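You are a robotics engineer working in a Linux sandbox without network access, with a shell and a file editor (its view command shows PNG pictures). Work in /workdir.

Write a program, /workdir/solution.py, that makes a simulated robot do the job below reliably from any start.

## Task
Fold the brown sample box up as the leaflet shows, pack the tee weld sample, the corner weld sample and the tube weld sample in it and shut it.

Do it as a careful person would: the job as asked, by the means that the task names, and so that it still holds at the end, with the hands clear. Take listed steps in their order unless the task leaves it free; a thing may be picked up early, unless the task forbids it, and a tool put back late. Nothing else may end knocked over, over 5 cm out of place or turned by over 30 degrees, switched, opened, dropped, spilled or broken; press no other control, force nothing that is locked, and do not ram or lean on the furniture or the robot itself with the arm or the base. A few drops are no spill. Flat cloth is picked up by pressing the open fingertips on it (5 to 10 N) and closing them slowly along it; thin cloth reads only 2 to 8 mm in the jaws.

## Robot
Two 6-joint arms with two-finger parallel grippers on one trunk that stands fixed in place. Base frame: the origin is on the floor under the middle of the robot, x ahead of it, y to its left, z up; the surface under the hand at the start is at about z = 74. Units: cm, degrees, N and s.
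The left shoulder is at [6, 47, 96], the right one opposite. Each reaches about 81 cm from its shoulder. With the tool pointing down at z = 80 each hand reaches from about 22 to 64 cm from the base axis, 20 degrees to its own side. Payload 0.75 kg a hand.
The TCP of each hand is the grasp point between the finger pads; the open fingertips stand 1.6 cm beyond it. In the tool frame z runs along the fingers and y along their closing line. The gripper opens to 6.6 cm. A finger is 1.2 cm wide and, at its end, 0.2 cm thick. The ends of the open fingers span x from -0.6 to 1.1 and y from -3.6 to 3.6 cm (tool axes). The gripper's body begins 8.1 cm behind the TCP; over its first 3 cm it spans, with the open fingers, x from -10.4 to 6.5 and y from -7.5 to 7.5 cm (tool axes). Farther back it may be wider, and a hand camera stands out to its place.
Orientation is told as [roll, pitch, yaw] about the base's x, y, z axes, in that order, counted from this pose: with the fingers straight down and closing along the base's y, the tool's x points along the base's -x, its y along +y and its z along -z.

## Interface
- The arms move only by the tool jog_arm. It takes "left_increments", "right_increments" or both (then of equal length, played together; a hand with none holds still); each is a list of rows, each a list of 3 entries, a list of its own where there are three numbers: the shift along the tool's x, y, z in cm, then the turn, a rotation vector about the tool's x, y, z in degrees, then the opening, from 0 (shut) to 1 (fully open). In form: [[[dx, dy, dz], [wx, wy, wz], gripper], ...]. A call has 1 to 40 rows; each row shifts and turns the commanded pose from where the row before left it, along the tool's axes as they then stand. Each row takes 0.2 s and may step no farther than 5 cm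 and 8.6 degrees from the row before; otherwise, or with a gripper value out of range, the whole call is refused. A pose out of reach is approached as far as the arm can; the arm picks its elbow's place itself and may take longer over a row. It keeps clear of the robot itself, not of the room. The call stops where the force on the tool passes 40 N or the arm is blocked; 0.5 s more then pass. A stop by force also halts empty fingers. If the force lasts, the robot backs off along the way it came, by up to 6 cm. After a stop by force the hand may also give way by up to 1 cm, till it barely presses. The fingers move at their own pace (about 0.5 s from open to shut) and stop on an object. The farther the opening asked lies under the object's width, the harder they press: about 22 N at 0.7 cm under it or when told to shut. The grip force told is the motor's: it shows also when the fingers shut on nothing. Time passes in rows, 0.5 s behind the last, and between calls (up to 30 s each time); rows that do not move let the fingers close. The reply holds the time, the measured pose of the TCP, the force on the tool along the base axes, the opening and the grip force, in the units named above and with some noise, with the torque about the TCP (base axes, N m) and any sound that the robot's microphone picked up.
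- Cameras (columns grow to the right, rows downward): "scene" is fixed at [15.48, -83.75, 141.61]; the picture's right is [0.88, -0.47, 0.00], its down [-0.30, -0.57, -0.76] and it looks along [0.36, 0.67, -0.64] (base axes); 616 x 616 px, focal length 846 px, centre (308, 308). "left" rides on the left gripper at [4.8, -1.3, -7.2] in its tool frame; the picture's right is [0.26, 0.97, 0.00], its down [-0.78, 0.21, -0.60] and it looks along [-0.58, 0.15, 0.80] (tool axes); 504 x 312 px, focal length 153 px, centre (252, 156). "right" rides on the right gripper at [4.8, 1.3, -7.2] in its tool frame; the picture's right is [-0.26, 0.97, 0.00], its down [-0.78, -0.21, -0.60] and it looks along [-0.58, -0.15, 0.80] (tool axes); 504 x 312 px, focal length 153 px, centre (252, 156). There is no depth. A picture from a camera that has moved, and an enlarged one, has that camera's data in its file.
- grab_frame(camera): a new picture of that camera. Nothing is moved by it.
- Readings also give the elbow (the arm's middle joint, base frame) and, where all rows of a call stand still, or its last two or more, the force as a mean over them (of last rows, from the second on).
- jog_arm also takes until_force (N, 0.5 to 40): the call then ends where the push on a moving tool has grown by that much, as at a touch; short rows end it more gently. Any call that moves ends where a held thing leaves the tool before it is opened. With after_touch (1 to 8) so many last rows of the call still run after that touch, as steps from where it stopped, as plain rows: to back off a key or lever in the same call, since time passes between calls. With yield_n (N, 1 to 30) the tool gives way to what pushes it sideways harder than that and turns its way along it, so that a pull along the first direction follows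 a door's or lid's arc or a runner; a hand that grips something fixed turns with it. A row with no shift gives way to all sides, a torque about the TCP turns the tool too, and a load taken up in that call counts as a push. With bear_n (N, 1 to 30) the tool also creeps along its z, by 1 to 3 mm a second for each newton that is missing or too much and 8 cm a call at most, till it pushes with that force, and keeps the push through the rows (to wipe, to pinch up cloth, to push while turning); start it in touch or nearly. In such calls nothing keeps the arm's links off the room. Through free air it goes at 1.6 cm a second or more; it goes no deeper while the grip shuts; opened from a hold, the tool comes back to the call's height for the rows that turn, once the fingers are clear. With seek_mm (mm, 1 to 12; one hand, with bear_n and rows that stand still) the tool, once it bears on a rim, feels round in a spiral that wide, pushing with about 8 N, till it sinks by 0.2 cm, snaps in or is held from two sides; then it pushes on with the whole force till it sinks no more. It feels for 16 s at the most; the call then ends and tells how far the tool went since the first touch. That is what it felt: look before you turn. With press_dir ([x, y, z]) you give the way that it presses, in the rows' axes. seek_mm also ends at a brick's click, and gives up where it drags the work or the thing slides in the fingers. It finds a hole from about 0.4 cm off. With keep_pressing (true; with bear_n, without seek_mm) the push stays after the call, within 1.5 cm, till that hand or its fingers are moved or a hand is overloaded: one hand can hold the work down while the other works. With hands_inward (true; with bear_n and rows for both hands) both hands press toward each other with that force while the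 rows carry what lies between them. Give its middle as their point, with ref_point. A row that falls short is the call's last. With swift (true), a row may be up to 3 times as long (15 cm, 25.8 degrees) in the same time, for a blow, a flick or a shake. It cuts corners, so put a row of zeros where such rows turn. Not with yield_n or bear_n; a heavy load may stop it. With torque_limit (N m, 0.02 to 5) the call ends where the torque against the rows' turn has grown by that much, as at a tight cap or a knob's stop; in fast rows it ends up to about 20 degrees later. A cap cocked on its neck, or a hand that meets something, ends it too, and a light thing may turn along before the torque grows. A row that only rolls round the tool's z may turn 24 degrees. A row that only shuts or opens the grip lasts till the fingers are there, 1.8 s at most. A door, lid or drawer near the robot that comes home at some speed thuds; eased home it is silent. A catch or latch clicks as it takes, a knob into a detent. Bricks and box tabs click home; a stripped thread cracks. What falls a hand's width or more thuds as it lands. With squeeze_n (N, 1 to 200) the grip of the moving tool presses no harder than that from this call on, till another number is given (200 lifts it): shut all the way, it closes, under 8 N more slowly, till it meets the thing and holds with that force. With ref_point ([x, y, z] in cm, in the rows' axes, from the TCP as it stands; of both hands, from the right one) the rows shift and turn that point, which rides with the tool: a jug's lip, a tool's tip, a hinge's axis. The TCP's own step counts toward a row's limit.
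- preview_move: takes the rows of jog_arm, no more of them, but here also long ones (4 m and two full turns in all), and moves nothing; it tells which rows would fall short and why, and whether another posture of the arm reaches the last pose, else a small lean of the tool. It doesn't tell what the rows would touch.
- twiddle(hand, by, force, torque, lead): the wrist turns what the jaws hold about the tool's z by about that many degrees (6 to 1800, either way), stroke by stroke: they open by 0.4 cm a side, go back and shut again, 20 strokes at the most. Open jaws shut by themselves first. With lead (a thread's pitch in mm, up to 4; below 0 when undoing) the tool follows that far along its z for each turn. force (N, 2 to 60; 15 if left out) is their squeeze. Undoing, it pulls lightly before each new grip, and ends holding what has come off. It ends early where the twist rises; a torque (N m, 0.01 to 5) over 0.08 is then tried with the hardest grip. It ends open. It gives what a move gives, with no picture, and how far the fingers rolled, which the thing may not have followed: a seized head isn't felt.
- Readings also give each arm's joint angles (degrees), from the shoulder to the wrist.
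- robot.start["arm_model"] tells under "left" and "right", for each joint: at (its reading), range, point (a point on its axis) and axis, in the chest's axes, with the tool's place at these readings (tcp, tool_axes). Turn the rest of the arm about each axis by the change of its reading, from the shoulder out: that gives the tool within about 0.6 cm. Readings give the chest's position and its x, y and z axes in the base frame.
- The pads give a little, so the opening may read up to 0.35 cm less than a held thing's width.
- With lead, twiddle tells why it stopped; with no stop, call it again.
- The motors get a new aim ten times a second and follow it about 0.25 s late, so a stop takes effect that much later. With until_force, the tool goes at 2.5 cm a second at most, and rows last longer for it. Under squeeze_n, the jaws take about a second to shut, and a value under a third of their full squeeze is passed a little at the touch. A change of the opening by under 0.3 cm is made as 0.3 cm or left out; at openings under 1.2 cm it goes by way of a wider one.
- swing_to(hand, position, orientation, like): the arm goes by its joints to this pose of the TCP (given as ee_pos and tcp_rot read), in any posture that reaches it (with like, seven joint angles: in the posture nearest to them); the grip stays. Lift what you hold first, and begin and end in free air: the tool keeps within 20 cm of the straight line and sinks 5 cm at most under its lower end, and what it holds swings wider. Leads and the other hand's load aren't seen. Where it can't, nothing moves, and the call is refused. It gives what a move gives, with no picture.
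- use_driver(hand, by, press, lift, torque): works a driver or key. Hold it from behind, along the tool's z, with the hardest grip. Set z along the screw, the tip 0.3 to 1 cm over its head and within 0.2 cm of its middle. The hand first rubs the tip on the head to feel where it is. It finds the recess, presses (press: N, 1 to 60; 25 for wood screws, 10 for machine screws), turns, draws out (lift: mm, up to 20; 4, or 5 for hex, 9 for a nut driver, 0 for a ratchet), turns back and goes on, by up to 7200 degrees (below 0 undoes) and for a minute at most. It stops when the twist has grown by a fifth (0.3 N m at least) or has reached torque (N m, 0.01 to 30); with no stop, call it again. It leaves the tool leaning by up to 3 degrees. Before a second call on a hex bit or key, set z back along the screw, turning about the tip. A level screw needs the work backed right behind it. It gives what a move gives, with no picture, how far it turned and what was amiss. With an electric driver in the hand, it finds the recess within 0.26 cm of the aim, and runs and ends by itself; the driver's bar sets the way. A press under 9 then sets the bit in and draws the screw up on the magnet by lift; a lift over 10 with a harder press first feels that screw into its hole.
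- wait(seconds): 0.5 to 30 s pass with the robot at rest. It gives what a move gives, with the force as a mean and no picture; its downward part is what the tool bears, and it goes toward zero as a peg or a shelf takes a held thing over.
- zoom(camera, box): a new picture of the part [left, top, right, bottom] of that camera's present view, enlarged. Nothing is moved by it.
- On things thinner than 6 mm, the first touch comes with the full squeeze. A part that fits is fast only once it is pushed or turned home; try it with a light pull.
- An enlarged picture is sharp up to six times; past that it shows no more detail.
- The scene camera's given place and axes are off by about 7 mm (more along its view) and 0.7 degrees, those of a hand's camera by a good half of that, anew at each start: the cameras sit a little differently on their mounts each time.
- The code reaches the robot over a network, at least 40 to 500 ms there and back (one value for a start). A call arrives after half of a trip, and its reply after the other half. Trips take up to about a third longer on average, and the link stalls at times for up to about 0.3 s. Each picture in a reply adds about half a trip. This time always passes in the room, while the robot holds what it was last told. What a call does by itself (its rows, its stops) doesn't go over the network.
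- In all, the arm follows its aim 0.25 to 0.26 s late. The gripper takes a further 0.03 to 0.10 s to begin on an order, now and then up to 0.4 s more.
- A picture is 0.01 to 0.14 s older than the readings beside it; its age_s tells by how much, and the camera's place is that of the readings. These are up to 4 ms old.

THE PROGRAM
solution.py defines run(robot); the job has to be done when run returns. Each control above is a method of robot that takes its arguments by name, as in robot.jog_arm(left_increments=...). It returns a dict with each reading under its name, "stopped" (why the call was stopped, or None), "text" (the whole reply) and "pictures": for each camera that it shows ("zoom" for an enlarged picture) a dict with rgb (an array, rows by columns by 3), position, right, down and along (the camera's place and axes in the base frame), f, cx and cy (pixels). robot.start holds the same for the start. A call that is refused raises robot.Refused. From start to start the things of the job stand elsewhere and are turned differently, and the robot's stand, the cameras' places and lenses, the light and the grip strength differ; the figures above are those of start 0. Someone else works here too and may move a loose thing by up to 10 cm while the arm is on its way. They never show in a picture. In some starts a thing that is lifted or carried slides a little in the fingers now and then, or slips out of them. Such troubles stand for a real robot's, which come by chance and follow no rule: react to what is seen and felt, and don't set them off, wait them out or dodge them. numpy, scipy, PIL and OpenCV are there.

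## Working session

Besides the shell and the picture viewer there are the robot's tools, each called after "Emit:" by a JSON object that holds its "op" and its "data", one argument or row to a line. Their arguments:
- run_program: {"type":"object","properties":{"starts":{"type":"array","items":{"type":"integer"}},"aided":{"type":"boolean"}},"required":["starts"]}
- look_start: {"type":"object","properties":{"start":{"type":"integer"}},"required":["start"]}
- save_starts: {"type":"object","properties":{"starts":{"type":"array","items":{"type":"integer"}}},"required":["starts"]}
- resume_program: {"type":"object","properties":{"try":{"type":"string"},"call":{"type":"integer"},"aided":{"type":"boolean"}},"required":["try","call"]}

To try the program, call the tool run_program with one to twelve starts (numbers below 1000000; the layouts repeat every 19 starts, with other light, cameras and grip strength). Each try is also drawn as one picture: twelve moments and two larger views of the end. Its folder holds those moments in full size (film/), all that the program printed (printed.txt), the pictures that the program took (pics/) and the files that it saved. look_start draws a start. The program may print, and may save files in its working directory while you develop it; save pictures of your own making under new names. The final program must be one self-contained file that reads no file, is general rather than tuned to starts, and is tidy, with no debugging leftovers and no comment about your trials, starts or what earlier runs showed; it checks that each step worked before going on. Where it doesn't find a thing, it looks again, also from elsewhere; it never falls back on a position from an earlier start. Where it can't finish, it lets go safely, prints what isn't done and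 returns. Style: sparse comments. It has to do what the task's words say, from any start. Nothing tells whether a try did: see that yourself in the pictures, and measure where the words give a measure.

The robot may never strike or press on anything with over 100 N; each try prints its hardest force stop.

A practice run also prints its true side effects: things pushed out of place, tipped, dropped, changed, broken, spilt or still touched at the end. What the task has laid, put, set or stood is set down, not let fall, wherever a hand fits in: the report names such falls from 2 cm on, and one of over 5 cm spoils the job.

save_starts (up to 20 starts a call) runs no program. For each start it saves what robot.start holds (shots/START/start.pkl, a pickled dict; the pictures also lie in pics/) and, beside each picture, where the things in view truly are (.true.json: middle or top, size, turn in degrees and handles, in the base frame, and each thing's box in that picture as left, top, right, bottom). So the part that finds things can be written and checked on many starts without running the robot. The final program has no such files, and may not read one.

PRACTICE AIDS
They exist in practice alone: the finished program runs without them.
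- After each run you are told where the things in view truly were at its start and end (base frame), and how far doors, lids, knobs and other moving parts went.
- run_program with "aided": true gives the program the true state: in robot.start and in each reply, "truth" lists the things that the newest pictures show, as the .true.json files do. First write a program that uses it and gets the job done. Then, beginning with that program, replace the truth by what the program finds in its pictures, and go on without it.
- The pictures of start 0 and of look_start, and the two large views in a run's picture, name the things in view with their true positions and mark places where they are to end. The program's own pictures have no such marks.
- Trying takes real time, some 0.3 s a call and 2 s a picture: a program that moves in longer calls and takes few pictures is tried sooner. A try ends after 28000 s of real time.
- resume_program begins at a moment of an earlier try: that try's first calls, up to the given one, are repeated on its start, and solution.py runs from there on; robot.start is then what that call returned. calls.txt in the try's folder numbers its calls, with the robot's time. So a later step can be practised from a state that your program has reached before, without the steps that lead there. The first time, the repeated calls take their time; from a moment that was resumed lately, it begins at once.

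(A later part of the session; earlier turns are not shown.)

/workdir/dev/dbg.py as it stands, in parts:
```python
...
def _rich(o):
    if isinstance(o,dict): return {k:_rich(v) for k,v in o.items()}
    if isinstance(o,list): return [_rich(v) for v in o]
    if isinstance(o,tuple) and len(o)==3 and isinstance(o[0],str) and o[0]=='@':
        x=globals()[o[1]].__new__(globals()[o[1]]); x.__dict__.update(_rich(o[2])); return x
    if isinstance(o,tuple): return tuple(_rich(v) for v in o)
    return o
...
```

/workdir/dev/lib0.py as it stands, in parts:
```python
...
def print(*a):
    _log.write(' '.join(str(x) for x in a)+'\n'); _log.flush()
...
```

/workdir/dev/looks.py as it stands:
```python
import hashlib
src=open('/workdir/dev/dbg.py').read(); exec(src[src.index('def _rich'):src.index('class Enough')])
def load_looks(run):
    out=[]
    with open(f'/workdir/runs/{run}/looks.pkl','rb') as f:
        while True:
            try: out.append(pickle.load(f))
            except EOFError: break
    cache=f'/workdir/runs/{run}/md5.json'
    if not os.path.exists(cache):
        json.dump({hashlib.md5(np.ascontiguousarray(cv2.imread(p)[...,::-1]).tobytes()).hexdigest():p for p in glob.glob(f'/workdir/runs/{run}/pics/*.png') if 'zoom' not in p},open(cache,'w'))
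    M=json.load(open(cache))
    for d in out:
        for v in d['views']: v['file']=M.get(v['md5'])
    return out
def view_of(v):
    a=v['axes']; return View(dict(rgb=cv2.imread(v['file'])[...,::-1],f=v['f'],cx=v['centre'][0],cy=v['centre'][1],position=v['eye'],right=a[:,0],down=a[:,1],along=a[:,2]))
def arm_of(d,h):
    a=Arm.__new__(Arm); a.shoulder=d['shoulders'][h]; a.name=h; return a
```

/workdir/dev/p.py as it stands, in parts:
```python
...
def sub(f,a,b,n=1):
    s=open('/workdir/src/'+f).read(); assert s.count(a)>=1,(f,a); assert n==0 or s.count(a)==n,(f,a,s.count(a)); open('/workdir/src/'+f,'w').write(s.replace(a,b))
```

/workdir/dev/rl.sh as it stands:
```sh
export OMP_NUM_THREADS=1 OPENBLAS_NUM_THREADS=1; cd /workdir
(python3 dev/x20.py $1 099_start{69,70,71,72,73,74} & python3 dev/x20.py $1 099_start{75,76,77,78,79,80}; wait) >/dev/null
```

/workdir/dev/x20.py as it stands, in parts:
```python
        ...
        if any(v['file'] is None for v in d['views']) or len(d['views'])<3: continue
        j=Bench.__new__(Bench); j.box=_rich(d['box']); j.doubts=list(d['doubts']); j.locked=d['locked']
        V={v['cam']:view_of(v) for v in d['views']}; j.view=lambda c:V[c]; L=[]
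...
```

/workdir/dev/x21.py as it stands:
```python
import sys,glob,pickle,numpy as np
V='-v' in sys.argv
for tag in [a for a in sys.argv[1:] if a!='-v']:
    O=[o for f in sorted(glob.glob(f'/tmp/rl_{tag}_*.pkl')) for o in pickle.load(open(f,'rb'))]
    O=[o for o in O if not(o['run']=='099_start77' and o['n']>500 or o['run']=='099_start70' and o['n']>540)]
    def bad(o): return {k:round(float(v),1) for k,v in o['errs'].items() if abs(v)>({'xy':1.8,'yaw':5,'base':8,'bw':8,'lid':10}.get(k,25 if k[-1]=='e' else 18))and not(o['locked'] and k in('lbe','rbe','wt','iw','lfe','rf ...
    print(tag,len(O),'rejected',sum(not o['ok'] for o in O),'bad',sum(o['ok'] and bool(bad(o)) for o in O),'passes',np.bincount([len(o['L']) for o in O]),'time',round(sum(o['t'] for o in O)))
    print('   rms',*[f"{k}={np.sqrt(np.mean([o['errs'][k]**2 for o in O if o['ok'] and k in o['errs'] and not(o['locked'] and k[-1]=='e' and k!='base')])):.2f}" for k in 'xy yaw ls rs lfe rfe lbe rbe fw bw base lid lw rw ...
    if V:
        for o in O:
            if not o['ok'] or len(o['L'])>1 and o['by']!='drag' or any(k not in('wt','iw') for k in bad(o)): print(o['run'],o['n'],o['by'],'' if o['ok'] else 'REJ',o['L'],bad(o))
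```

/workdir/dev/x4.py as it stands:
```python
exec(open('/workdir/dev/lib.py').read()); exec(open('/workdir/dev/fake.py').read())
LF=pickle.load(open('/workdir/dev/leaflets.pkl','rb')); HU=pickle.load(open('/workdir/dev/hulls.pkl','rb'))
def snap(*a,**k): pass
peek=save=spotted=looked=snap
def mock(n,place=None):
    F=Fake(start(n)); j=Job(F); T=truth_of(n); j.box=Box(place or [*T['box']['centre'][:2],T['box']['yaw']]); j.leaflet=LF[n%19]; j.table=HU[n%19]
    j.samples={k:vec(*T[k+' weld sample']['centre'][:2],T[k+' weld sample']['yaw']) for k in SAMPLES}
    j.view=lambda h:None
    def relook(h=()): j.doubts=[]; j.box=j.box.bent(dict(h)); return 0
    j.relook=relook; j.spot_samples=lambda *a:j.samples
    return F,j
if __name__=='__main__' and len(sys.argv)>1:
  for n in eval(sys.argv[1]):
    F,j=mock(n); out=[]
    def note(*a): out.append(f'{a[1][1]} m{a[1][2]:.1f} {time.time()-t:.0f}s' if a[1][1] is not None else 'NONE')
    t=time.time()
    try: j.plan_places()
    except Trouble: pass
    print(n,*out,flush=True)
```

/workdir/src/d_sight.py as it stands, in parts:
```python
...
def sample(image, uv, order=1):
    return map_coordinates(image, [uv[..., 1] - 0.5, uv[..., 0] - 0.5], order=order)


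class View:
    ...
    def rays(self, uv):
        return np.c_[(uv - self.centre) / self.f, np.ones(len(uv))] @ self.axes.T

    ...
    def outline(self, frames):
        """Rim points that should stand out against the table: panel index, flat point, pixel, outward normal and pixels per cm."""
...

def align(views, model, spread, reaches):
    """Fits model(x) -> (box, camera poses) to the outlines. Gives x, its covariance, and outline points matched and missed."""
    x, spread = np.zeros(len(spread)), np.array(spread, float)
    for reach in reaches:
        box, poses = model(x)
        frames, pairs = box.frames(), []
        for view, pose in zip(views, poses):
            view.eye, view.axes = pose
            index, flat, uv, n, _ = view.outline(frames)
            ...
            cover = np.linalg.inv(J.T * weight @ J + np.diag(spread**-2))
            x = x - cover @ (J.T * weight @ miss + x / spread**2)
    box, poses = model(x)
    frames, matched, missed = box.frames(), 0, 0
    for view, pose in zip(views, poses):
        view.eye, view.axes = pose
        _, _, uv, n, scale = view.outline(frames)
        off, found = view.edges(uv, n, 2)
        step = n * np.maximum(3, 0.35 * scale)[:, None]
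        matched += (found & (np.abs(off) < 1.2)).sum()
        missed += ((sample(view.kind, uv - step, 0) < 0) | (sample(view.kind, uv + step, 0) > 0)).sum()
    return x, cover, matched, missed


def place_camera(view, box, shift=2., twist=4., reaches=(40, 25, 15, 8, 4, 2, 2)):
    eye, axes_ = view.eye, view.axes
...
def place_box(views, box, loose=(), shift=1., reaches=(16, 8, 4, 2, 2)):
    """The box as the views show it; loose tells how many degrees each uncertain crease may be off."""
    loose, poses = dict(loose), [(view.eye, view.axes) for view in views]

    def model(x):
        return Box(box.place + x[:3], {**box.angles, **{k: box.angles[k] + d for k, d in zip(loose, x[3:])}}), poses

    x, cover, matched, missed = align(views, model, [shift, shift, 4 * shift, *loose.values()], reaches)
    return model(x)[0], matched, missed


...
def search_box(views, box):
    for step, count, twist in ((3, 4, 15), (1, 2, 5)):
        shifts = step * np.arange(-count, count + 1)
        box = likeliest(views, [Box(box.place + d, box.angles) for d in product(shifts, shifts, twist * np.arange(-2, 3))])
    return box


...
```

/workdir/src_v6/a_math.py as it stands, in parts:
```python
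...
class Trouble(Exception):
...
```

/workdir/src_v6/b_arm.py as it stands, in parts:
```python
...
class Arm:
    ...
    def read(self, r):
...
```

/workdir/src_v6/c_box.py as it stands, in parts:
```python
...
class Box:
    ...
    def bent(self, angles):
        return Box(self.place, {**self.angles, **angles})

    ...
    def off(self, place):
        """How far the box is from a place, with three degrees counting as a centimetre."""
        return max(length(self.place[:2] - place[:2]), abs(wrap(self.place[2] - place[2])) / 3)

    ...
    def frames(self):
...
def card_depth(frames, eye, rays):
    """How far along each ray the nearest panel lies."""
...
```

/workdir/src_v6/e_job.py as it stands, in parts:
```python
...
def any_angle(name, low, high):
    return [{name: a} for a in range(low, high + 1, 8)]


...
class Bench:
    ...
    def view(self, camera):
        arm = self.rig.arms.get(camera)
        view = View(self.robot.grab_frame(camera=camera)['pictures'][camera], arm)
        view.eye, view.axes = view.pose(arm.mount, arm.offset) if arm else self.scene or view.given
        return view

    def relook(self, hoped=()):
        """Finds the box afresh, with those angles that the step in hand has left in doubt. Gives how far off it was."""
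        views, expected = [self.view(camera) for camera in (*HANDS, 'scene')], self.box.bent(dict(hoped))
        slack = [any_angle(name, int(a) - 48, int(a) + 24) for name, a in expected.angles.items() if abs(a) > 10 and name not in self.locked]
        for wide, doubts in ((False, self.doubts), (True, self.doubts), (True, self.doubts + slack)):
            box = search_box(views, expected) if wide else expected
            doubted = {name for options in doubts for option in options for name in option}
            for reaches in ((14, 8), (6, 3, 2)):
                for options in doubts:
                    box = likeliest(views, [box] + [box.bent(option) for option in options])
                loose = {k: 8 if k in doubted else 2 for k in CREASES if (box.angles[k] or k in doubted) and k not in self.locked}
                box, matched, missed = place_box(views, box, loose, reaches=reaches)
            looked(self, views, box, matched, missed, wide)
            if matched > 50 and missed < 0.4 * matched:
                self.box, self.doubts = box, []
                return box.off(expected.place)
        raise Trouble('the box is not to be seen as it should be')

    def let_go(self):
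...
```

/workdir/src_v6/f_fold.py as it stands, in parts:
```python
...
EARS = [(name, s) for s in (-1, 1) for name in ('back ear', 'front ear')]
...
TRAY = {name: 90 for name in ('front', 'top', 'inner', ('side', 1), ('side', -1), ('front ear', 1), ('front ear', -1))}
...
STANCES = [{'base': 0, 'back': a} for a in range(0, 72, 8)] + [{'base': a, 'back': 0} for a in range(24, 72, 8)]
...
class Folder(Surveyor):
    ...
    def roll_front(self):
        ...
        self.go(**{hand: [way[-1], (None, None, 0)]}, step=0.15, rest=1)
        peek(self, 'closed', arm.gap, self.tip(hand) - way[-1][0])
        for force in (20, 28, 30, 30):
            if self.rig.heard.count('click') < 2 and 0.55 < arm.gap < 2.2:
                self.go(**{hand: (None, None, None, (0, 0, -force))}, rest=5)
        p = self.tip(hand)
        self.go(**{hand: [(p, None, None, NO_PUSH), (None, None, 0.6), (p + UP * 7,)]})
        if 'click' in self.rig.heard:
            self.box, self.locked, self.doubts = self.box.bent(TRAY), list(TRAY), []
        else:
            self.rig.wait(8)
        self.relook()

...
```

```bash
cd /workdir && python3 - <<'EOF'
exec(open('/workdir/dev/p.py').read())
sub('e_job.py','''        slack = [any_angle(name, int(a) - 48, int(a) + 24) for name, a in expected.angles.items() if abs(a) > 10 and name not in self.locked]
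        for wide, doubts in ((False, self.doubts), (True, self.doubts), (True, self.doubts + slack)):
            box = search_box(views, expected) if wide else expected
            doubted = {name for options in doubts for option in options for name in option}
''','''        slack = [any_angle(name, int(a) - 48, int(a) + 24) for name, a in expected.angles.items() if abs(a) > 10 and name not in self.locked]
        fits = []
        for wide, doubts in ((False, self.doubts), (True, self.doubts), (False, []), (True, self.doubts + [STANCES] * bool(self.locked) + slack)):
            box = search_box(views, expected) if wide else expected
            doubted = {name for options in doubts or self.doubts for option in options for name in option}
''')
sub('e_job.py','''            if matched > 50 and missed < 0.4 * matched:
                self.box, self.doubts = box, []
                return box.off(expected.place)
        raise Trouble('the box is not to be seen as it should be')
''','''            fits.append(((missed + 20) / (matched + 1), box))
            if missed < 0.1 * (matched - 50):
                break
        misfit, box = min(fits, key=lambda fit: fit[0] * (1 if fit is fits[0] else 1.3))
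        if misfit > (0.45 if self.doubts or box.off(expected.place) > 1 else 1):
            raise Trouble('the box is not to be seen as it should be')
        self.box, self.doubts = box, []
        return box.off(expected.place)
''')
sub('d_sight.py','step = n * np.maximum(3, 0.35 * scale)[:, None]','step = n * np.maximum(3, slack * scale)[:, None]')
sub('d_sight.py','def align(views, model, spread, reaches):','def align(views, model, spread, reaches, slack=0.35):')
sub('d_sight.py','[shift, shift, 4 * shift, *loose.values()], reaches)','[shift, shift, 4 * shift, *loose.values()], reaches, 0.5)')
EOF
sed -i "s/j.locked=d\['locked'\]/j.locked=d['locked']+EARS*bool(d['locked'])/" dev/x20.py
bash dev/rl.sh p4; python3 dev/x21.py p4 -v; grep -A25 'STEP shut the lid 0' runs/099_start75/log.txt | cut -c1-200
```

```text
p4 772 rejected 2 bad 23 passes [  0 706  13   2  51] time 422
   rms xy=0.51 yaw=0.75 ls=2.77 rs=2.26 lfe=8.67 rfe=3.45 lbe=4.02 rbe=4.10 fw=0.74 bw=1.23 base=0.76 lid=1.04 lw=2.91 rw=4.06 fl=4.35
099_start69 409 set_up  [(223, 18), (223, 18), (223, 18), (223, 18)] {}
099_start69 565 shut  [(314, 37), (303, 4)] {}
099_start69 578 shut  [(508, 1)] {'fl': -31.9}
099_start70 172 fold_side  [(325, 36), (323, 36), (322, 36), (334, 35)] {}
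099_start70 186 fold_side  [(292, 60), (292, 60), (292, 59), (309, 16)] {}
099_start70 190 set_up  [(308, 76), (308, 76), (308, 76), (320, 13)] {}
099_start70 370 raise_wall  [(541, 51), (541, 51), (541, 50), (565, 48)] {}
099_start70 452 carry  [(184, 67), (184, 67), (184, 67), (185, 66)] {}
099_start70 496 bend  [(212, 17), (212, 17), (221, 21), (219, 19)] {}
099_start70 501 set_up  [(101, 15), (101, 15), (101, 15), (99, 10)] {}
099_start70 536 crease  [(394, 17)] {'bw': -8.4, 'base': -8.2}
099_start70 540 set_up REJ [(119, 291), (70, 141), (119, 291), (43, 108)] {'bw': -37.2}
099_start71 251 set_up  [(355, 42), (355, 42), (355, 42), (372, 26)] {}
099_start71 292 set_up  [(315, 31), (315, 31), (315, 31), (311, 18)] {}
099_start71 325 raise_wall  [(479, 62), (475, 61), (475, 61), (480, 57)] {}
099_start71 406 carry  [(186, 53), (186, 53), (186, 53), (186, 53)] {}
099_start71 455 set_up  [(130, 62), (130, 62), (130, 62), (128, 40)] {}
099_start71 579 shut  [(471, 39)] {'fl': -38.6}
099_start72 208 set_up  [(374, 48), (374, 48), (374, 48), (409, 18)] {}
099_start72 249 set_up  [(253, 25), (253, 25), (253, 25), (251, 8)] {}
099_start72 564 shut  [(348, 10)] {'fl': -18.0}
099_start72 577 shut  [(509, 0)] {'fl': -48.4}
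099_start73 528 shut  [(566, 1)] {'fl': -30.8}
099_start74 118 set_up  [(327, 28), (327, 28), (327, 28), (330, 28)] {}
099_start74 130 fold_side  [(246, 26), (246, 26), (246, 26), (252, 27)] {}
099_start74 145 set_up  [(313, 37), (313, 37), (313, 37), (326, 14)] {}
099_start74 524 shut  [(520, 0)] {'fl': -30.6}
099_start75 169 fold_side  [(217, 37), (217, 37), (217, 37), (220, 40)] {}
099_start75 173 set_up  [(241, 37), (241, 37), (241, 37), (247, 35)] {}
099_start75 183 fold_side  [(271, 27), (271, 27), (270, 27), (272, 26)] {}
099_start75 221 fold_ear  [(284, 28), (284, 28), (284, 28), (299, 25)] {}
099_start75 455 crease  [(517, 9)] {'rw': 19.8}
099_start75 600 shut  [(331, 111), (331, 111), (340, 88), (331, 110)] {}
099_start75 613 shut  [(374, 109), (336, 256), (279, 348), (388, 218)] {'bw': 9.6, 'lid': -10.0}
099_start75 623 shut  [(344, 1)] {'lw': 18.5}
099_start75 636 shut REJ [(315, 191), (386, 195), (256, 362), (412, 200)] {'bw': 24.7, 'lid': 12.8}
099_start75 642 recover  [(615, 90), (615, 90), (616, 97), (618, 98)] {'bw': 8.5}
099_start76 241 recover  [(548, 1)] {'lfe': -60.0}
099_start76 245 drag  [(282, 10)] {'lfe': -60.0}
099_start76 255 drag  [(338, 10)] {'lfe': -59.6}
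099_start76 259 set_up  [(345, 1)] {'lfe': -59.6}
099_start76 351 set_up  [(271, 24), (271, 24), (271, 24), (273, 24)] {}
099_start76 565 shut  [(333, 35), (333, 35), (333, 35), (318, 46)] {}
099_start76 571 shut  [(209, 48), (234, 8)] {}
099_start77 352 set_up  [(157, 11), (157, 11), (157, 11), (156, 13)] {}
099_start77 493 shut  [(60, 340), (287, 4)] {}
099_start78 85 set_up  [(329, 28), (329, 28), (329, 28), (329, 28)] {}
099_start78 97 fold_side  [(273, 27), (273, 27), (273, 27), (273, 27)] {}
099_start78 108 fold_side  [(342, 38), (342, 38), (338, 39), (356, 38)] {}
099_start78 141 set_up  [(328, 33), (328, 33), (328, 33), (330, 36)] {}
099_start78 154 set_up  [(274, 23), (274, 23), (274, 23), (274, 23)] {}
099_start78 161 fold_ear  [(335, 31), (335, 31), (333, 37), (338, 32)] {}
099_start78 175 fold_ear  [(287, 36), (287, 36), (287, 36), (281, 36)] {}
099_start78 179 set_up  [(329, 36), (329, 36), (329, 36), (327, 36)] {}
099_start78 242 set_up  [(236, 39), (236, 39), (236, 39), (235, 37)] {}
099_start78 328 carry  [(274, 148), (274, 148), (274, 148), (248, 55)] {}
099_start78 332 set_up  [(258, 25), (258, 25), (258, 25), (258, 25)] {}
099_start78 347 set_up  [(151, 89), (151, 89), (151, 89), (148, 88)] {}
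099_start78 358 set_up  [(150, 90), (150, 90), (150, 90), (152, 92)] {}
099_start78 369 set_up  [(157, 90), (157, 90), (157, 90), (158, 90)] {}
099_start78 380 set_up  [(143, 121), (143, 121), (143, 121), (141, 122)] {}
099_start78 391 set_up  [(150, 90), (150, 90), (150, 90), (155, 91)] {}
099_start79 260 set_up  [(320, 28), (320, 28), (320, 28), (323, 28)] {}
099_start80 180 fold_side  [(219, 41), (218, 41), (232, 17)] {}
099_start80 209 fold_side  [(298, 30), (298, 30), (298, 30), (300, 29)] {}
099_start80 233 fold_ear  [(326, 30), (326, 30), (326, 30), (328, 21)] {}
099_start80 250 set_up  [(218, 35), (218, 35), (218, 35), (216, 31)] {}
099_start80 424 bend  [(195, 15), (195, 15), (196, 12)] {}
STEP shut the lid 0
share ((3.0), 'right', (315, 20, -90), (180, 0))
  look #538 t=886  537/26 bw=40/40 lw=101/99 rw=102/97 fl=62/62 [ 36.7   0.7 -39.8] err[-0.4 -0.2  0.2]
  look #544 t=902  375/11 bw=92/91 lid=58/58 lw=101/99 rw=103/97 fl=45/62 [ 35.2  -0.4 -39.9] err[-0.5 -0.1  0.1]
  snap #545 t=902 ready bw=92/91 lid=58/58 lw=101/99 rw=103/97 fl=45/62 [ 35.2  -0.4 -39.9] err[-0.4 -0.1  0.1]
  snap #547 t=907 pushed bw=92/84 lid=58/70 lw=101/99 rw=103/97 fl=45/69 [ 35.2  -0.4 -39.9] err[-0.8 -0.5  2.1]
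  snap #549 t=910 in bw=92/91 lid=58/82 lw=101 rw=103/97 fl=45/46 [ 35.2  -0.4 -39.9] err[0.7 0.1 4.1]
  snap #552 t=915 down bw=92/87 lid=58/90 lw=101/98 rw=103/97 fl=45/18 [ 35.2  -0.4 -39.9] err[0.7 0.1 4.1]
  look #557 t=924  387/12 bw=57/53 lid=47/51 lw=102/98 rw=103/97 fl=32/39 [ 34.2  -0.6 -43.9] err[-0.4  0.   0.1]
share ((3.0), 'right', (0, 1, 0), (90, 15, 70, 18))
  look #561 t=927  393/35 bw=57/53 lid=48/51 lw=102/98 rw=103/97 fl=32/39 [ 34.3  -0.6 -44. ] err[-0.3 -0.  -0. ]
  look #567 t=937  485/2 bw=51/51 lid=51/51 lw=103/98 rw=103/97 fl=34/39 [ 36.6   0.7 -39.7] err[-0.5 -0.2  0.3]
STEP shut the lid 1
share ((3.0), 'right', (315, 20, -90), (180, 0))
  look #571 t=941  636/5 bw=53/51 lid=50/51 lw=105/98 rw=103/97 fl=34/39 [ 36.7   0.7 -39.9] err[-0.4 -0.2  0.1]
  look #577 t=956  406/7 bw=86/85 lid=72/72 lw=105/97 rw=104/96 fl=36/39 [ 35.4   0.7 -40.4] err[-0.5 -0.1  0.6]
  snap #578 t=956 ready bw=86/85 lid=72/73 lw=105/97 rw=104/96 fl=36/39 [ 35.4   0.7 -40.4] err[-0.5 -0.1  0.6]
  snap #580 t=962 pushed bw=86/84 lid=72/76 lw=105/97 rw=104/96 fl=36/70 [ 35.4   0.7 -40.4] err[-1.1 -0.9  1.6]
  snap #582 t=965 in bw=86/85 lid=72/80 lw=105/97 rw=104/96 fl=36/71 [ 35.4   0.7 -40.4] err[-1.1 -1.   1.6]
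  snap #585 t=969 down bw=86/89 lid=72/87 lw=105/97 rw=104/96 fl=36/21 [ 35.4   0.7 -40.4] err[-0.7 -1.   1.6]
  look #590 t=978  456/9 bw=57/52 lid=47/51 lw=105/97 rw=102/96 fl=36/39 [ 35.5   1.2 -41.3] err[-0.4 -0.   0.7]
STEP shut the lid 2
share ((2.245512755234713), 'right', (180, 20, -50), (180, -15))
  look #594 t=982  602/11 bw=57/52 lid=48/51 lw=108/97 rw=102/96 fl=35/39 [ 35.7   1.1 -41.8] err[-0.2 -0.1  0.2]
  look #600 t=998  340/106 bw=83/76 lid=61/67 lw=108/92 rw=102/90 fl=31/39 [ 35.1   0.4 -41.5] err[-0.2  0.2  0.5]
  snap #601 t=998 ready bw=83/77 lid=61/67 lw=108/92 rw=102/90 fl=31/39 [ 35.1   0.4 -41.5] err[-0.2  0.2  0.5]
```

```bash
cd /workdir && cat > /tmp/z.py <<'EOF'
import sys
args=sys.argv[1:]; sys.argv=sys.argv[:1]
exec(open('/workdir/dev/x4.py').read()); exec(open('/workdir/dev/looks.py').read())
ims=[]
for a in args:
    run,n=a.split(':'); d=min(load_looks(run),key=lambda d:abs(d['n']+3-int(n))); box=_rich(d['found']).bent(d['hoped'])
    for v in d['views']:
        V=view_of(v); idx,_,uv,nn,sc=V.outline(box.frames()); st=nn*np.maximum(3,0.5*sc)[:,None]
        i,o=(sample(V.kind,uv-st,0)<0),(sample(V.kind,uv+st,0)>0); names=list(box.frames())
        from collections import Counter
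        print(a,v['cam'],len(uv),'inside table',Counter(names[k] for k in idx[i]),'outside card',Counter(names[k] for k in idx[o]), 'n',nn[o][:2],'sc',sc[i|o].mean() if (i|o).any() else 0)
EOF
python3 /tmp/z.py 099_start78:347 099_start78:328 099_start70:452 099_start71:455 099_start71:406 099_start71:325 099_start75:169 099_start78:179 099_start80:250
```

```text
099_start78:347 left 174 inside table Counter() outside card Counter() n [] sc 0
099_start78:347 right 121 inside table Counter() outside card Counter() n [] sc 0
099_start78:347 scene 318 inside table Counter() outside card Counter({'top': 37, 'base': 1, 'back': 1}) n [[-1.    0.02]
 [-1.    0.01]] sc 6.380783860497343
099_start78:328 left 396 inside table Counter({('wing', 1): 22, 'flap': 16, 'lid': 14}) outside card Counter({'base': 2}) n [[ 0.96 -0.28]
 [ 0.96 -0.28]] sc 6.481961935062321
099_start78:328 right 142 inside table Counter() outside card Counter() n [] sc 0
099_start78:328 scene 317 inside table Counter({('back ear', -1): 4}) outside card Counter({'back': 1}) n [[ 0.98 -0.18]] sc 5.992458621988538
099_start70:452 left 493 inside table Counter({('wing', 1): 23, 'lid': 19, 'flap': 19, 'back': 5, ('wing', -1): 1}) outside card Counter({'back': 2, 'lid': 2}) n [[-0.95  0.3 ]
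 [-0.95  0.3 ]] sc 6.795771134276756
099_start70:452 right 126 inside table Counter() outside card Counter() n [] sc 0
099_start70:452 scene 328 inside table Counter() outside card Counter() n [] sc 0
099_start71:455 left 297 inside table Counter({('side', 1): 13, 'flap': 9, ('back ear', 1): 7, 'lid': 6, ('wing', 1): 2}) outside card Counter({'flap': 1}) n [[-0.63 -0.78]] sc 6.205578308873448
099_start71:455 right 107 inside table Counter() outside card Counter() n [] sc 0
099_start71:455 scene 388 inside table Counter() outside card Counter() n [] sc 0
099_start71:406 left 250 inside table Counter({'lid': 22, 'back': 9, ('wing', 1): 7, 'flap': 6}) outside card Counter() n [] sc 5.960939791519066
099_start71:406 right 146 inside table Counter({('side', 1): 6}) outside card Counter({('wing', 1): 3}) n [[0.33 0.95]
 [0.33 0.95]] sc 9.010881274250648
099_start71:406 scene 329 inside table Counter() outside card Counter() n [] sc 0
099_start71:325 left 140 inside table Counter() outside card Counter({'inner': 4, 'back': 2, 'front': 1, ('front ear', 1): 1, ('back ear', 1): 1, ('back ear', -1): 1}) n [[-0.93  0.36]
 [-0.96  0.28]] sc 11.403821577430467
099_start71:325 right 289 inside table Counter({'inner': 58, 'front': 16, ('tab', 1): 7, ('tab', -1): 7, 'top': 2, ('side', -1): 1}) outside card Counter() n [] sc 6.986352433515428
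099_start71:325 scene 314 inside table Counter() outside card Counter() n [] sc 0
099_start75:169 left 193 inside table Counter() outside card Counter({'back': 5, ('front ear', -1): 3, ('back ear', -1): 3, 'inner': 2, ('back ear', 1): 2, 'base': 1, 'front': 1, 'top': 1, ('side', 1): 1, ('side', -1): 1}) n [[-0.95 -0.31]
 [-0.04  1.  ]] sc 13.979935159634334
099_start75:169 right 71 inside table Counter() outside card Counter() n [] sc 0
099_start75:169 scene 326 inside table Counter() outside card Counter({('front ear', 1): 9, 'inner': 6, 'front': 1, ('side', 1): 1, ('back ear', 1): 1, ('side', -1): 1}) n [[-0.01  1.  ]
 [-0.07  1.  ]] sc 6.3810866381237705
099_start78:179 left 160 inside table Counter() outside card Counter({'back': 1, ('wing', -1): 1}) n [[-0.91 -0.42]
 [-0.47 -0.88]] sc 16.182693828414465
099_start78:179 right 296 inside table Counter() outside card Counter({'inner': 3, 'top': 1, ('side', 1): 1, ('front ear', -1): 1}) n [[ 0.93  0.38]
 [ 0.06 -1.  ]] sc 7.350869217488668
099_start78:179 scene 334 inside table Counter() outside card Counter({'inner': 19, ('tab', 1): 6, 'front': 2, ('front ear', 1): 1}) n [[-1.    0.05]
 [-1.    0.05]] sc 6.479583522972812
099_start80:250 left 242 inside table Counter() outside card Counter({('front ear', 1): 3, 'front': 2, 'back': 2, ('side', 1): 2, ('wing', -1): 1}) n [[0.47 0.88]
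 [0.47 0.88]] sc 6.933606984863395
099_start80:250 right 145 inside table Counter() outside card Counter({'back': 1, ('back ear', 1): 1}) n [[ 0.59  0.81]
 [ 0.07 -1.  ]] sc 12.45563452884457
099_start80:250 scene 351 inside table Counter() outside card Counter({'inner': 8, ('tab', 1): 7, 'front': 3, ('front ear', 1): 2, 'base': 1, 'back': 1, ('side', -1): 1}) n [[-0.11 -0.99]
 [ 0.12  0.99]] sc 6.315170556113341
```

```bash
cd /workdir && python3 - <<'EOF'
exec(open('/workdir/dev/p.py').read())
sub('d_sight.py','''        step = n * np.maximum(3, slack * scale)[:, None]
        matched += (found & (np.abs(off) < 1.2)).sum()
        missed += ((sample(view.kind, uv - step, 0) < 0) | (sample(view.kind, uv + step, 0) > 0)).sum()
''','''        matched += (found & (np.abs(off) < 1.2)).sum()
        for side in (1, -1):
            beside = uv + side * n * np.maximum(3, 0.35 * scale)[:, None]
            bare = np.isinf(card_depth(frames, view.eye, view.rays(beside)))
            missed += (sample(view.kind, beside, 0) == 2 * bare - 1).sum()
''')
sub('d_sight.py','def align(views, model, spread, reaches, slack=0.35):','def align(views, model, spread, reaches):')
sub('d_sight.py','[shift, shift, 4 * shift, *loose.values()], reaches, 0.5)','[shift, shift, 4 * shift, *loose.values()], reaches)')
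sub('e_job.py','''        for wide, doubts in ((False, self.doubts), (True, self.doubts), (False, []), (True, self.doubts + [STANCES] * bool(self.locked) + slack)):
''','''        for wide, first, doubts in ((False, 14, self.doubts), (True, 14, self.doubts), (False, 4, []), (True, 14, self.doubts + [STANCES] * bool(self.locked) + slack)):
''')
sub('e_job.py','''            for reaches in ((14, 8), (6, 3, 2)):''','''            for reaches in ((first, first // 2 + 1), (min(first, 6), 3, 2)):''')
sub('e_job.py','if missed < 0.1 * (matched - 50):','if missed < 0.15 * (matched - 50):')
EOF
bash dev/rl.sh p5; python3 dev/x21.py p5 -v
```

```text
p5 772 rejected 5 bad 22 passes [  0 726  13   3  30] time 401
   rms xy=0.51 yaw=0.75 ls=2.76 rs=2.26 lfe=8.68 rfe=3.44 lbe=4.08 rbe=4.10 fw=0.74 bw=1.14 base=0.76 lid=0.92 lw=2.78 rw=4.00 fl=4.35
099_start69 565 shut  [(314, 53), (303, 1)] {}
099_start69 578 shut  [(508, 4)] {'fl': -31.9}
099_start70 186 fold_side  [(292, 56), (292, 56), (293, 56), (309, 6)] {}
099_start70 190 set_up  [(308, 75), (308, 75), (307, 74), (320, 8)] {}
099_start70 501 set_up  [(101, 12), (101, 12), (104, 10), (99, 5)] {}
099_start70 536 crease  [(394, 21)] {'bw': -8.4, 'base': -8.2}
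099_start70 540 set_up REJ [(119, 289), (70, 152), (29, 444), (43, 115)] {'bw': -37.2}
099_start71 406 carry  [(186, 50), (186, 50), (186, 50), (186, 50)] {}
099_start71 455 set_up  [(130, 63), (130, 63), (130, 63), (128, 43)] {}
099_start71 579 shut  [(471, 39)] {'fl': -38.6}
099_start72 178 fold_side  [(218, 26), (218, 26), (222, 12)] {}
099_start72 564 shut  [(348, 25)] {'fl': -18.0}
099_start72 577 shut  [(509, 12)] {'fl': -48.4}
099_start73 528 shut  [(566, 1)] {'fl': -30.8}
099_start74 145 set_up  [(313, 45), (313, 45), (318, 48), (326, 21)] {}
099_start74 154 fold_ear  [(297, 38), (297, 38), (293, 47), (303, 58)] {}
099_start74 182 fold_ear  [(164, 29), (164, 29), (156, 31), (161, 26)] {}
099_start74 524 shut  [(520, 12)] {'fl': -30.6}
099_start75 141 fold_side  [(212, 26), (213, 27), (157, 95), (213, 27)] {}
099_start75 173 set_up  [(241, 29), (241, 29), (241, 29), (247, 26)] {}
099_start75 455 crease  [(517, 15)] {'rw': 19.8}
099_start75 600 shut REJ [(331, 148), (331, 147), (333, 129), (331, 134)] {'bw': 15.3}
099_start75 613 shut REJ [(374, 161), (336, 265), (95, 435), (388, 227)] {'bw': 30.3}
099_start75 623 shut  [(344, 4)] {'lw': 18.5}
099_start75 636 shut REJ [(315, 209), (386, 202), (64, 479), (412, 198)] {'bw': 24.7, 'lid': 12.8}
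099_start75 642 recover  [(615, 92), (615, 92), (578, 102), (618, 96)] {'bw': 8.5}
099_start76 241 recover  [(548, 1)] {'lfe': -60.0}
099_start76 245 drag  [(282, 6)] {'lfe': -60.0}
099_start76 255 drag  [(338, 9)] {'lfe': -59.6}
099_start76 259 set_up  [(345, 2)] {'lfe': -59.6}
099_start76 351 set_up  [(271, 46), (271, 46), (274, 46), (273, 46)] {}
099_start76 374 set_up  [(241, 41), (241, 41), (241, 41), (342, 11)] {}
099_start76 565 shut  [(333, 46), (333, 46), (333, 46), (318, 53)] {}
099_start76 571 shut  [(209, 75), (234, 23)] {}
099_start77 352 set_up  [(157, 41), (157, 41), (160, 11)] {}
099_start77 493 shut  [(60, 355), (287, 12)] {}
099_start78 161 fold_ear  [(335, 43), (335, 43), (334, 46), (338, 43)] {}
099_start78 242 set_up  [(236, 45), (236, 45), (239, 43), (235, 45)] {}
099_start78 328 carry  [(274, 108), (274, 108), (274, 107), (248, 11)] {}
099_start78 347 set_up  [(151, 91), (151, 91), (149, 85), (148, 92)] {}
099_start78 358 set_up  [(150, 93), (150, 93), (148, 92), (152, 95)] {}
099_start78 369 set_up  [(157, 94), (157, 94), (156, 95), (158, 93)] {}
099_start78 380 set_up REJ [(143, 134), (143, 134), (150, 119), (141, 150)] {}
099_start78 391 set_up  [(150, 93), (150, 93), (149, 92), (155, 96)] {}
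099_start80 180 fold_side  [(219, 50), (218, 49), (201, 138), (219, 50)] {}
099_start80 209 fold_side  [(298, 45), (298, 45), (298, 44), (300, 41)] {}
099_start80 245 fold_ear  [(362, 59), (362, 59), (362, 60), (361, 60)] {}
099_start80 250 set_up  [(218, 35), (218, 35), (216, 34), (216, 30)] {}
099_start80 424 bend  [(195, 25), (195, 25), (200, 5)] {}
```

```bash
cd /workdir && python3 - <<'EOF'
exec(open('/workdir/dev/p.py').read())
sub('e_job.py','box.off(expected.place) > 1 else 1):','box.off(expected.place) > 1 else 1.5):')
sub('f_fold.py',"self.box.bent(TRAY), list(TRAY), []","self.box.bent(TRAY), [*TRAY, *EARS], []")
EOF
export OMP_NUM_THREADS=1 OPENBLAS_NUM_THREADS=1; R=($(ls -d runs/098_* | xargs -n1 basename)); (python3 dev/x20.py q5 ${R[@]:0:6} & python3 dev/x20.py q5 ${R[@]:6:6}; wait) >/dev/null;  python3 dev/x21.py q5 -v | awk 'NR<3 || /REJ/ || !/\{\}/' | cut -c1-170 | head -60
```

```text
q5 608 rejected 0 bad 64 passes [  0 512  11   2  83] time 433
   rms xy=0.60 yaw=0.85 ls=3.08 rs=4.10 lfe=5.59 rfe=6.44 lbe=9.60 rbe=19.81 fw=1.51 bw=0.85 base=0.52 lid=0.67 lw=1.95 rw=3.62 fl=2.81
098_start57 317 fold_ear  [(299, 54), (298, 52), (298, 55), (300, 36)] {'ls': -19.3, 'rfe': 28.3}
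098_start57 429 set_up  [(315, 58), (315, 58), (319, 54), (328, 13)] {'wt': -23.8, 'iw': 37.8}
098_start57 567 right_sides  [(316, 3)] {'rs': -22.8}
098_start57 589 roll_front  [(376, 64), (376, 64), (385, 65), (328, 47)] {'rs': -20.2}
098_start58 494 shut  [(613, 17)] {'fl': 37.9}
098_start61 485 set_up  [(286, 57), (286, 57), (278, 56), (307, 21)] {'wt': -44.0, 'iw': 41.7}
098_start62 179 fold_ear  [(331, 46), (329, 49), (324, 47), (330, 48)] {'lbe': 83.8}
098_start62 184 drag  [(300, 81), (300, 81), (296, 81), (292, 52)] {'lbe': 32.8}
098_start62 212 set_up  [(300, 33)] {'lbe': 63.0}
098_start62 226 set_up  [(365, 39)] {'lbe': 63.0}
098_start62 235 fold_ear  [(317, 58), (317, 58), (320, 60), (332, 43)] {'lbe': 62.4}
098_start62 254 set_up  [(578, 26)] {'lbe': 62.0}
098_start62 264 raise_wall  [(521, 36)] {'lbe': 61.8}
098_start62 286 right_sides  [(281, 33)] {'lbe': 61.4}
098_start62 290 set_up  [(357, 22)] {'lbe': 61.4}
098_start63 193 fold_ear  [(239, 80), (239, 80), (247, 75), (248, 52)] {'ls': -22.6}
098_start67 195 fold_ear  [(316, 10)] {'rbe': 91.7}
098_start67 214 set_up  [(377, 28)] {'rbe': 91.8}
098_start67 223 fold_ear  [(322, 11)] {'rfe': 62.2, 'rbe': 96.7}
098_start67 227 set_up  [(351, 5)] {'rbe': 96.7}
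098_start67 234 fold_ear  [(320, 9)] {'rbe': 96.7}
098_start67 239 drag  [(250, 91), (250, 91), (249, 95), (276, 61)] {'rs': -36.9}
098_start67 267 set_up  [(325, 52), (325, 52), (325, 52), (317, 51)] {'rbe': 96.7}
098_start67 294 right_sides  [(250, 24)] {'rbe': 96.7}
098_start67 299 right_sides  [(296, 21)] {'rbe': 96.7}
098_start67 303 set_up  [(266, 7)] {'rbe': 96.7}
098_start67 323 right_sides  [(166, 27), (166, 27), (167, 27), (183, 21)] {'rbe': 96.7}
098_start67 328 right_sides  [(182, 33), (182, 33), (166, 50), (193, 20)] {'rbe': 43.7, 'wt': 19.9}
098_start67 332 set_up  [(352, 25)] {'rbe': 96.7}
098_start67 354 roll_front  [(196, 27), (187, 25), (176, 192), (188, 16)] {'rbe': 96.7}
098_start67 359 right_sides  [(174, 4)] {'rbe': 96.7}
098_start67 364 right_sides  [(147, 10)] {'rbe': 96.7}
098_start67 368 set_up  [(344, 22)] {'rbe': 96.7}
098_start68 517 shut  [(546, 3)] {'fl': -21.9}
```

```bash
cd /workdir; for r in runs/09[4-9]_start*; do awk -v r=$r '/STEP shut the lid/{f=1} f&&/SOUND/{print r,$0}' $r/log.txt; done | head; for r in runs/08[5-9]_start* runs/09[0-9]_start*; do [ -f $r/log.txt ] && awk -v r=${r##*/} '/STEP shut the lid/{f=1;s=$NF} f&&/ ready /{a=$0; sub(/.*bw=/,"bw=",a); sub(/lw=.*fl=/,"fl=",a); sub(/\[.*/,"",a)} f&&/ pushed /{b=$0; sub(/.*bw=[0-9]*\//,"",b); gsub(/ lid=[0-9]*\//,",",b); sub(/ lw=.*fl=[0-9]*\//,",",b); sub(/\[.*/,"",b)} f&&/ in /{c=$0; sub(/.*bw=[0-9]*\//,"",c); gsub(/ lid=[0-9]*\//,",",c); sub(/ lw=.*fl=[0-9]*\//,",",c); sub(/\[.*/,"",c)} f&&/ down /{d=$0; sub(/.*bw=[0-9]*\//,"",d); gsub(/ lid=[0-9]*\//,",",d); sub(/ lw=.*fl=[0-9]*\//,",",d); sub(/\[.*/,"",d); print r,s,a,"| P",b,"| I",c,"| D",d}' $r/log.txt; done
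```

```text
runs/099_start77   SOUND heard: thud, thud
085_start28 0 bw=92/91 lid=59/57 fl=49/77  | P 91,65,77  | I 91,81,54  | D 91,84,38 
085_start28 1 bw=84/83 lid=70/70 fl=45/61  | P 84,74,109  | I 85,82,100  | D 88,96,83 
085_start31 0 bw=93/91 lid=60/61 fl=73/60  | P 89,67,60  | I 91,81,53  | D 89,86,32 
085_start31 1 bw=74/78 lid=70/67 fl=47/49  | P 83,73,109  | I 85,81,98  | D 87,97,83 
087_start19 0 bw=95/91 lid=56/58 fl=44/62  | P 88,62,106  | I 91,76,103  | D 88,95,84 
087_start21 0 bw=93/91 lid=55/55 fl=56/55  | P 86,61,98  | I 89,80,97  | D 87,97,83 
087_start22 0 bw=92/91 lid=55/57 fl=69/63  | P 82,68,99  | I 86,82,99  | D 87,96,83 
087_start23 0 bw=90/91 lid=63/61 fl=37/60  | P 83,71,96  | I 86,87,90  | D 87,97,83 
087_start25 0 bw=92/91 lid=60/60 fl=45/63  | P 83,70,101  | I 88,82,100  | D 87,97,83 
087_start27 0 bw=92/91 lid=56/56 fl=43/72  | P 85,65,111  | I 86,83,102  | D 87,96,83 
090_start30 0 bw=92/91 lid=63/64 fl=47/58  | P 84,73,95  | I 89,82,95  | D 87,97,83 
090_start32 0 bw=94/91 lid=58/60 fl=70/66  | P 89,62,107  | I 90,77,101  | D 87,96,83 
090_start33 0 bw=96/91 lid=56/60 fl=74/69  | P 88,63,113  | I 89,80,101  | D 91,93,88 
090_start34 0 bw=91/91 lid=61/61 fl=57/53  | P 85,74,54  | I 90,84,43  | D 91,85,26 
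090_start34 2 bw=89/87 lid=73/75 fl=68/65  | P 84,78,104  | I 86,84,102  | D 87,96,83 
094_start104 0 bw=92/91 lid=61/60 fl=51/59  | P 83,70,97  | I 86,82,97  | D 87,96,84 
094_start107 0 bw=92/91 lid=58/59 fl=47/59  | P 83,69,96  | I 87,82,93  | D 87,96,83 
094_start35 0 bw=93/91 lid=53/55 fl=57/58  | P 86,60,104  | I 91,77,102  | D 88,96,83 
094_start36 0 bw=91/91 lid=60/60 fl=37/60  | P 83,70,100  | I 91,79,100  | D 87,96,83 
095_start45 0 bw=93/91 lid=59/60 fl=47/62  | P 83,72,94  | I 86,86,90  | D 87,97,83 
095_start47 0 bw=91/91 lid=59/58 fl=116/62  | P 87,63,114  | I 85,82,98  | D 88,95,85 
095_start49 0 bw=91/91 lid=61/61 fl=42/57  | P 84,74,65  | I 91,84,40  | D 91,86,25 
095_start49 1 bw=88/86 lid=72/74 fl=46/44  | P 84,78,90  | I 86,85,90  | D 87,97,83 
098_start58 0 bw=93/91 lid=56/59 fl=22/50  | P 83,73,51  | I 89,84,45  | D 91,85,27 
098_start58 1 bw=87/81 lid=61/68 fl=34/40  | P 80,68,90  | I 86,85,90  | D 87,97,83 
098_start63 0 bw=92/91 lid=64/63 fl=58/61  | P 84,75,87  | I 86,77,86  | D 85,78,84 
098_start63 1 bw=91/91 lid=71/70 fl=61/61  | P 84,78,104  | I 86,83,97  | D 87,97,83 
098_start65 0 bw=91/91 lid=58/58 fl=56/59  | P 82,68,104  | I 85,83,97  | D 88,95,85 
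098_start68 0 bw=92/91 lid=59/60 fl=57/60  | P 83,70,108  | I 86,84,97  | D 87,97,83 
099_start69 0 bw=77/91 lid=71/54 fl=24/66  | P 81,67,106  | I 85,80,99  | D 89,95,85 
099_start71 0 bw=90/91 lid=60/58 fl=62/66  | P 86,64,115  | I 86,84,97  | D 87,96,83 
099_start72 0 bw=93/91 lid=61/62 fl=46/58  | P 84,75,68  | I 85,81,65  | D 91,85,27 
099_start72 2 bw=80/81 lid=68/67 fl=53/64  | P 80,68,100  | I 91,61,121  | D 87,97,83 
099_start73 0 bw=81/91 lid=73/60 fl=29/66  | P 84,70,105  | I 87,83,100  | D 87,96,83 
099_start74 0 bw=93/91 lid=63/64 fl=69/64  | P 84,76,86  | I 84,79,82  | D 85,78,83 
099_start74 1 bw=93/91 lid=69/71 fl=46/64  | P 84,78,106  | I 86,84,98  | D 87,97,83 
099_start75 0 bw=92/91 lid=58/58 fl=45/62  | P 84,70,69  | I 91,82,46  | D 87,90,18 
099_start75 1 bw=86/85 lid=72/73 fl=36/39  | P 84,76,70  | I 85,80,71  | D 89,87,21 
099_start75 2 bw=83/77 lid=61/67 fl=31/39  | P 82,68,39  | I 91,84,38  | D 89,88,17 
099_start75 3 bw=77/76 lid=65/67 fl=34/37  | P 81,68,40  | I 91,84,40  | D 88,89,13 
099_start76 0 bw=79/91 lid=68/54 fl=37/56  | P 80,67,102  | I 85,82,98  | D 87,97,83 
099_start77 0 bw=71/70 lid=9/11 fl=60/58  | P 64,11,70  | I -6,-5,9  | D -1,-4,10 
099_start80 0 bw=92/91 lid=53/54 fl=47/60  | P 80,68,70  | I 87,82,99  | D 87,97,83 
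```

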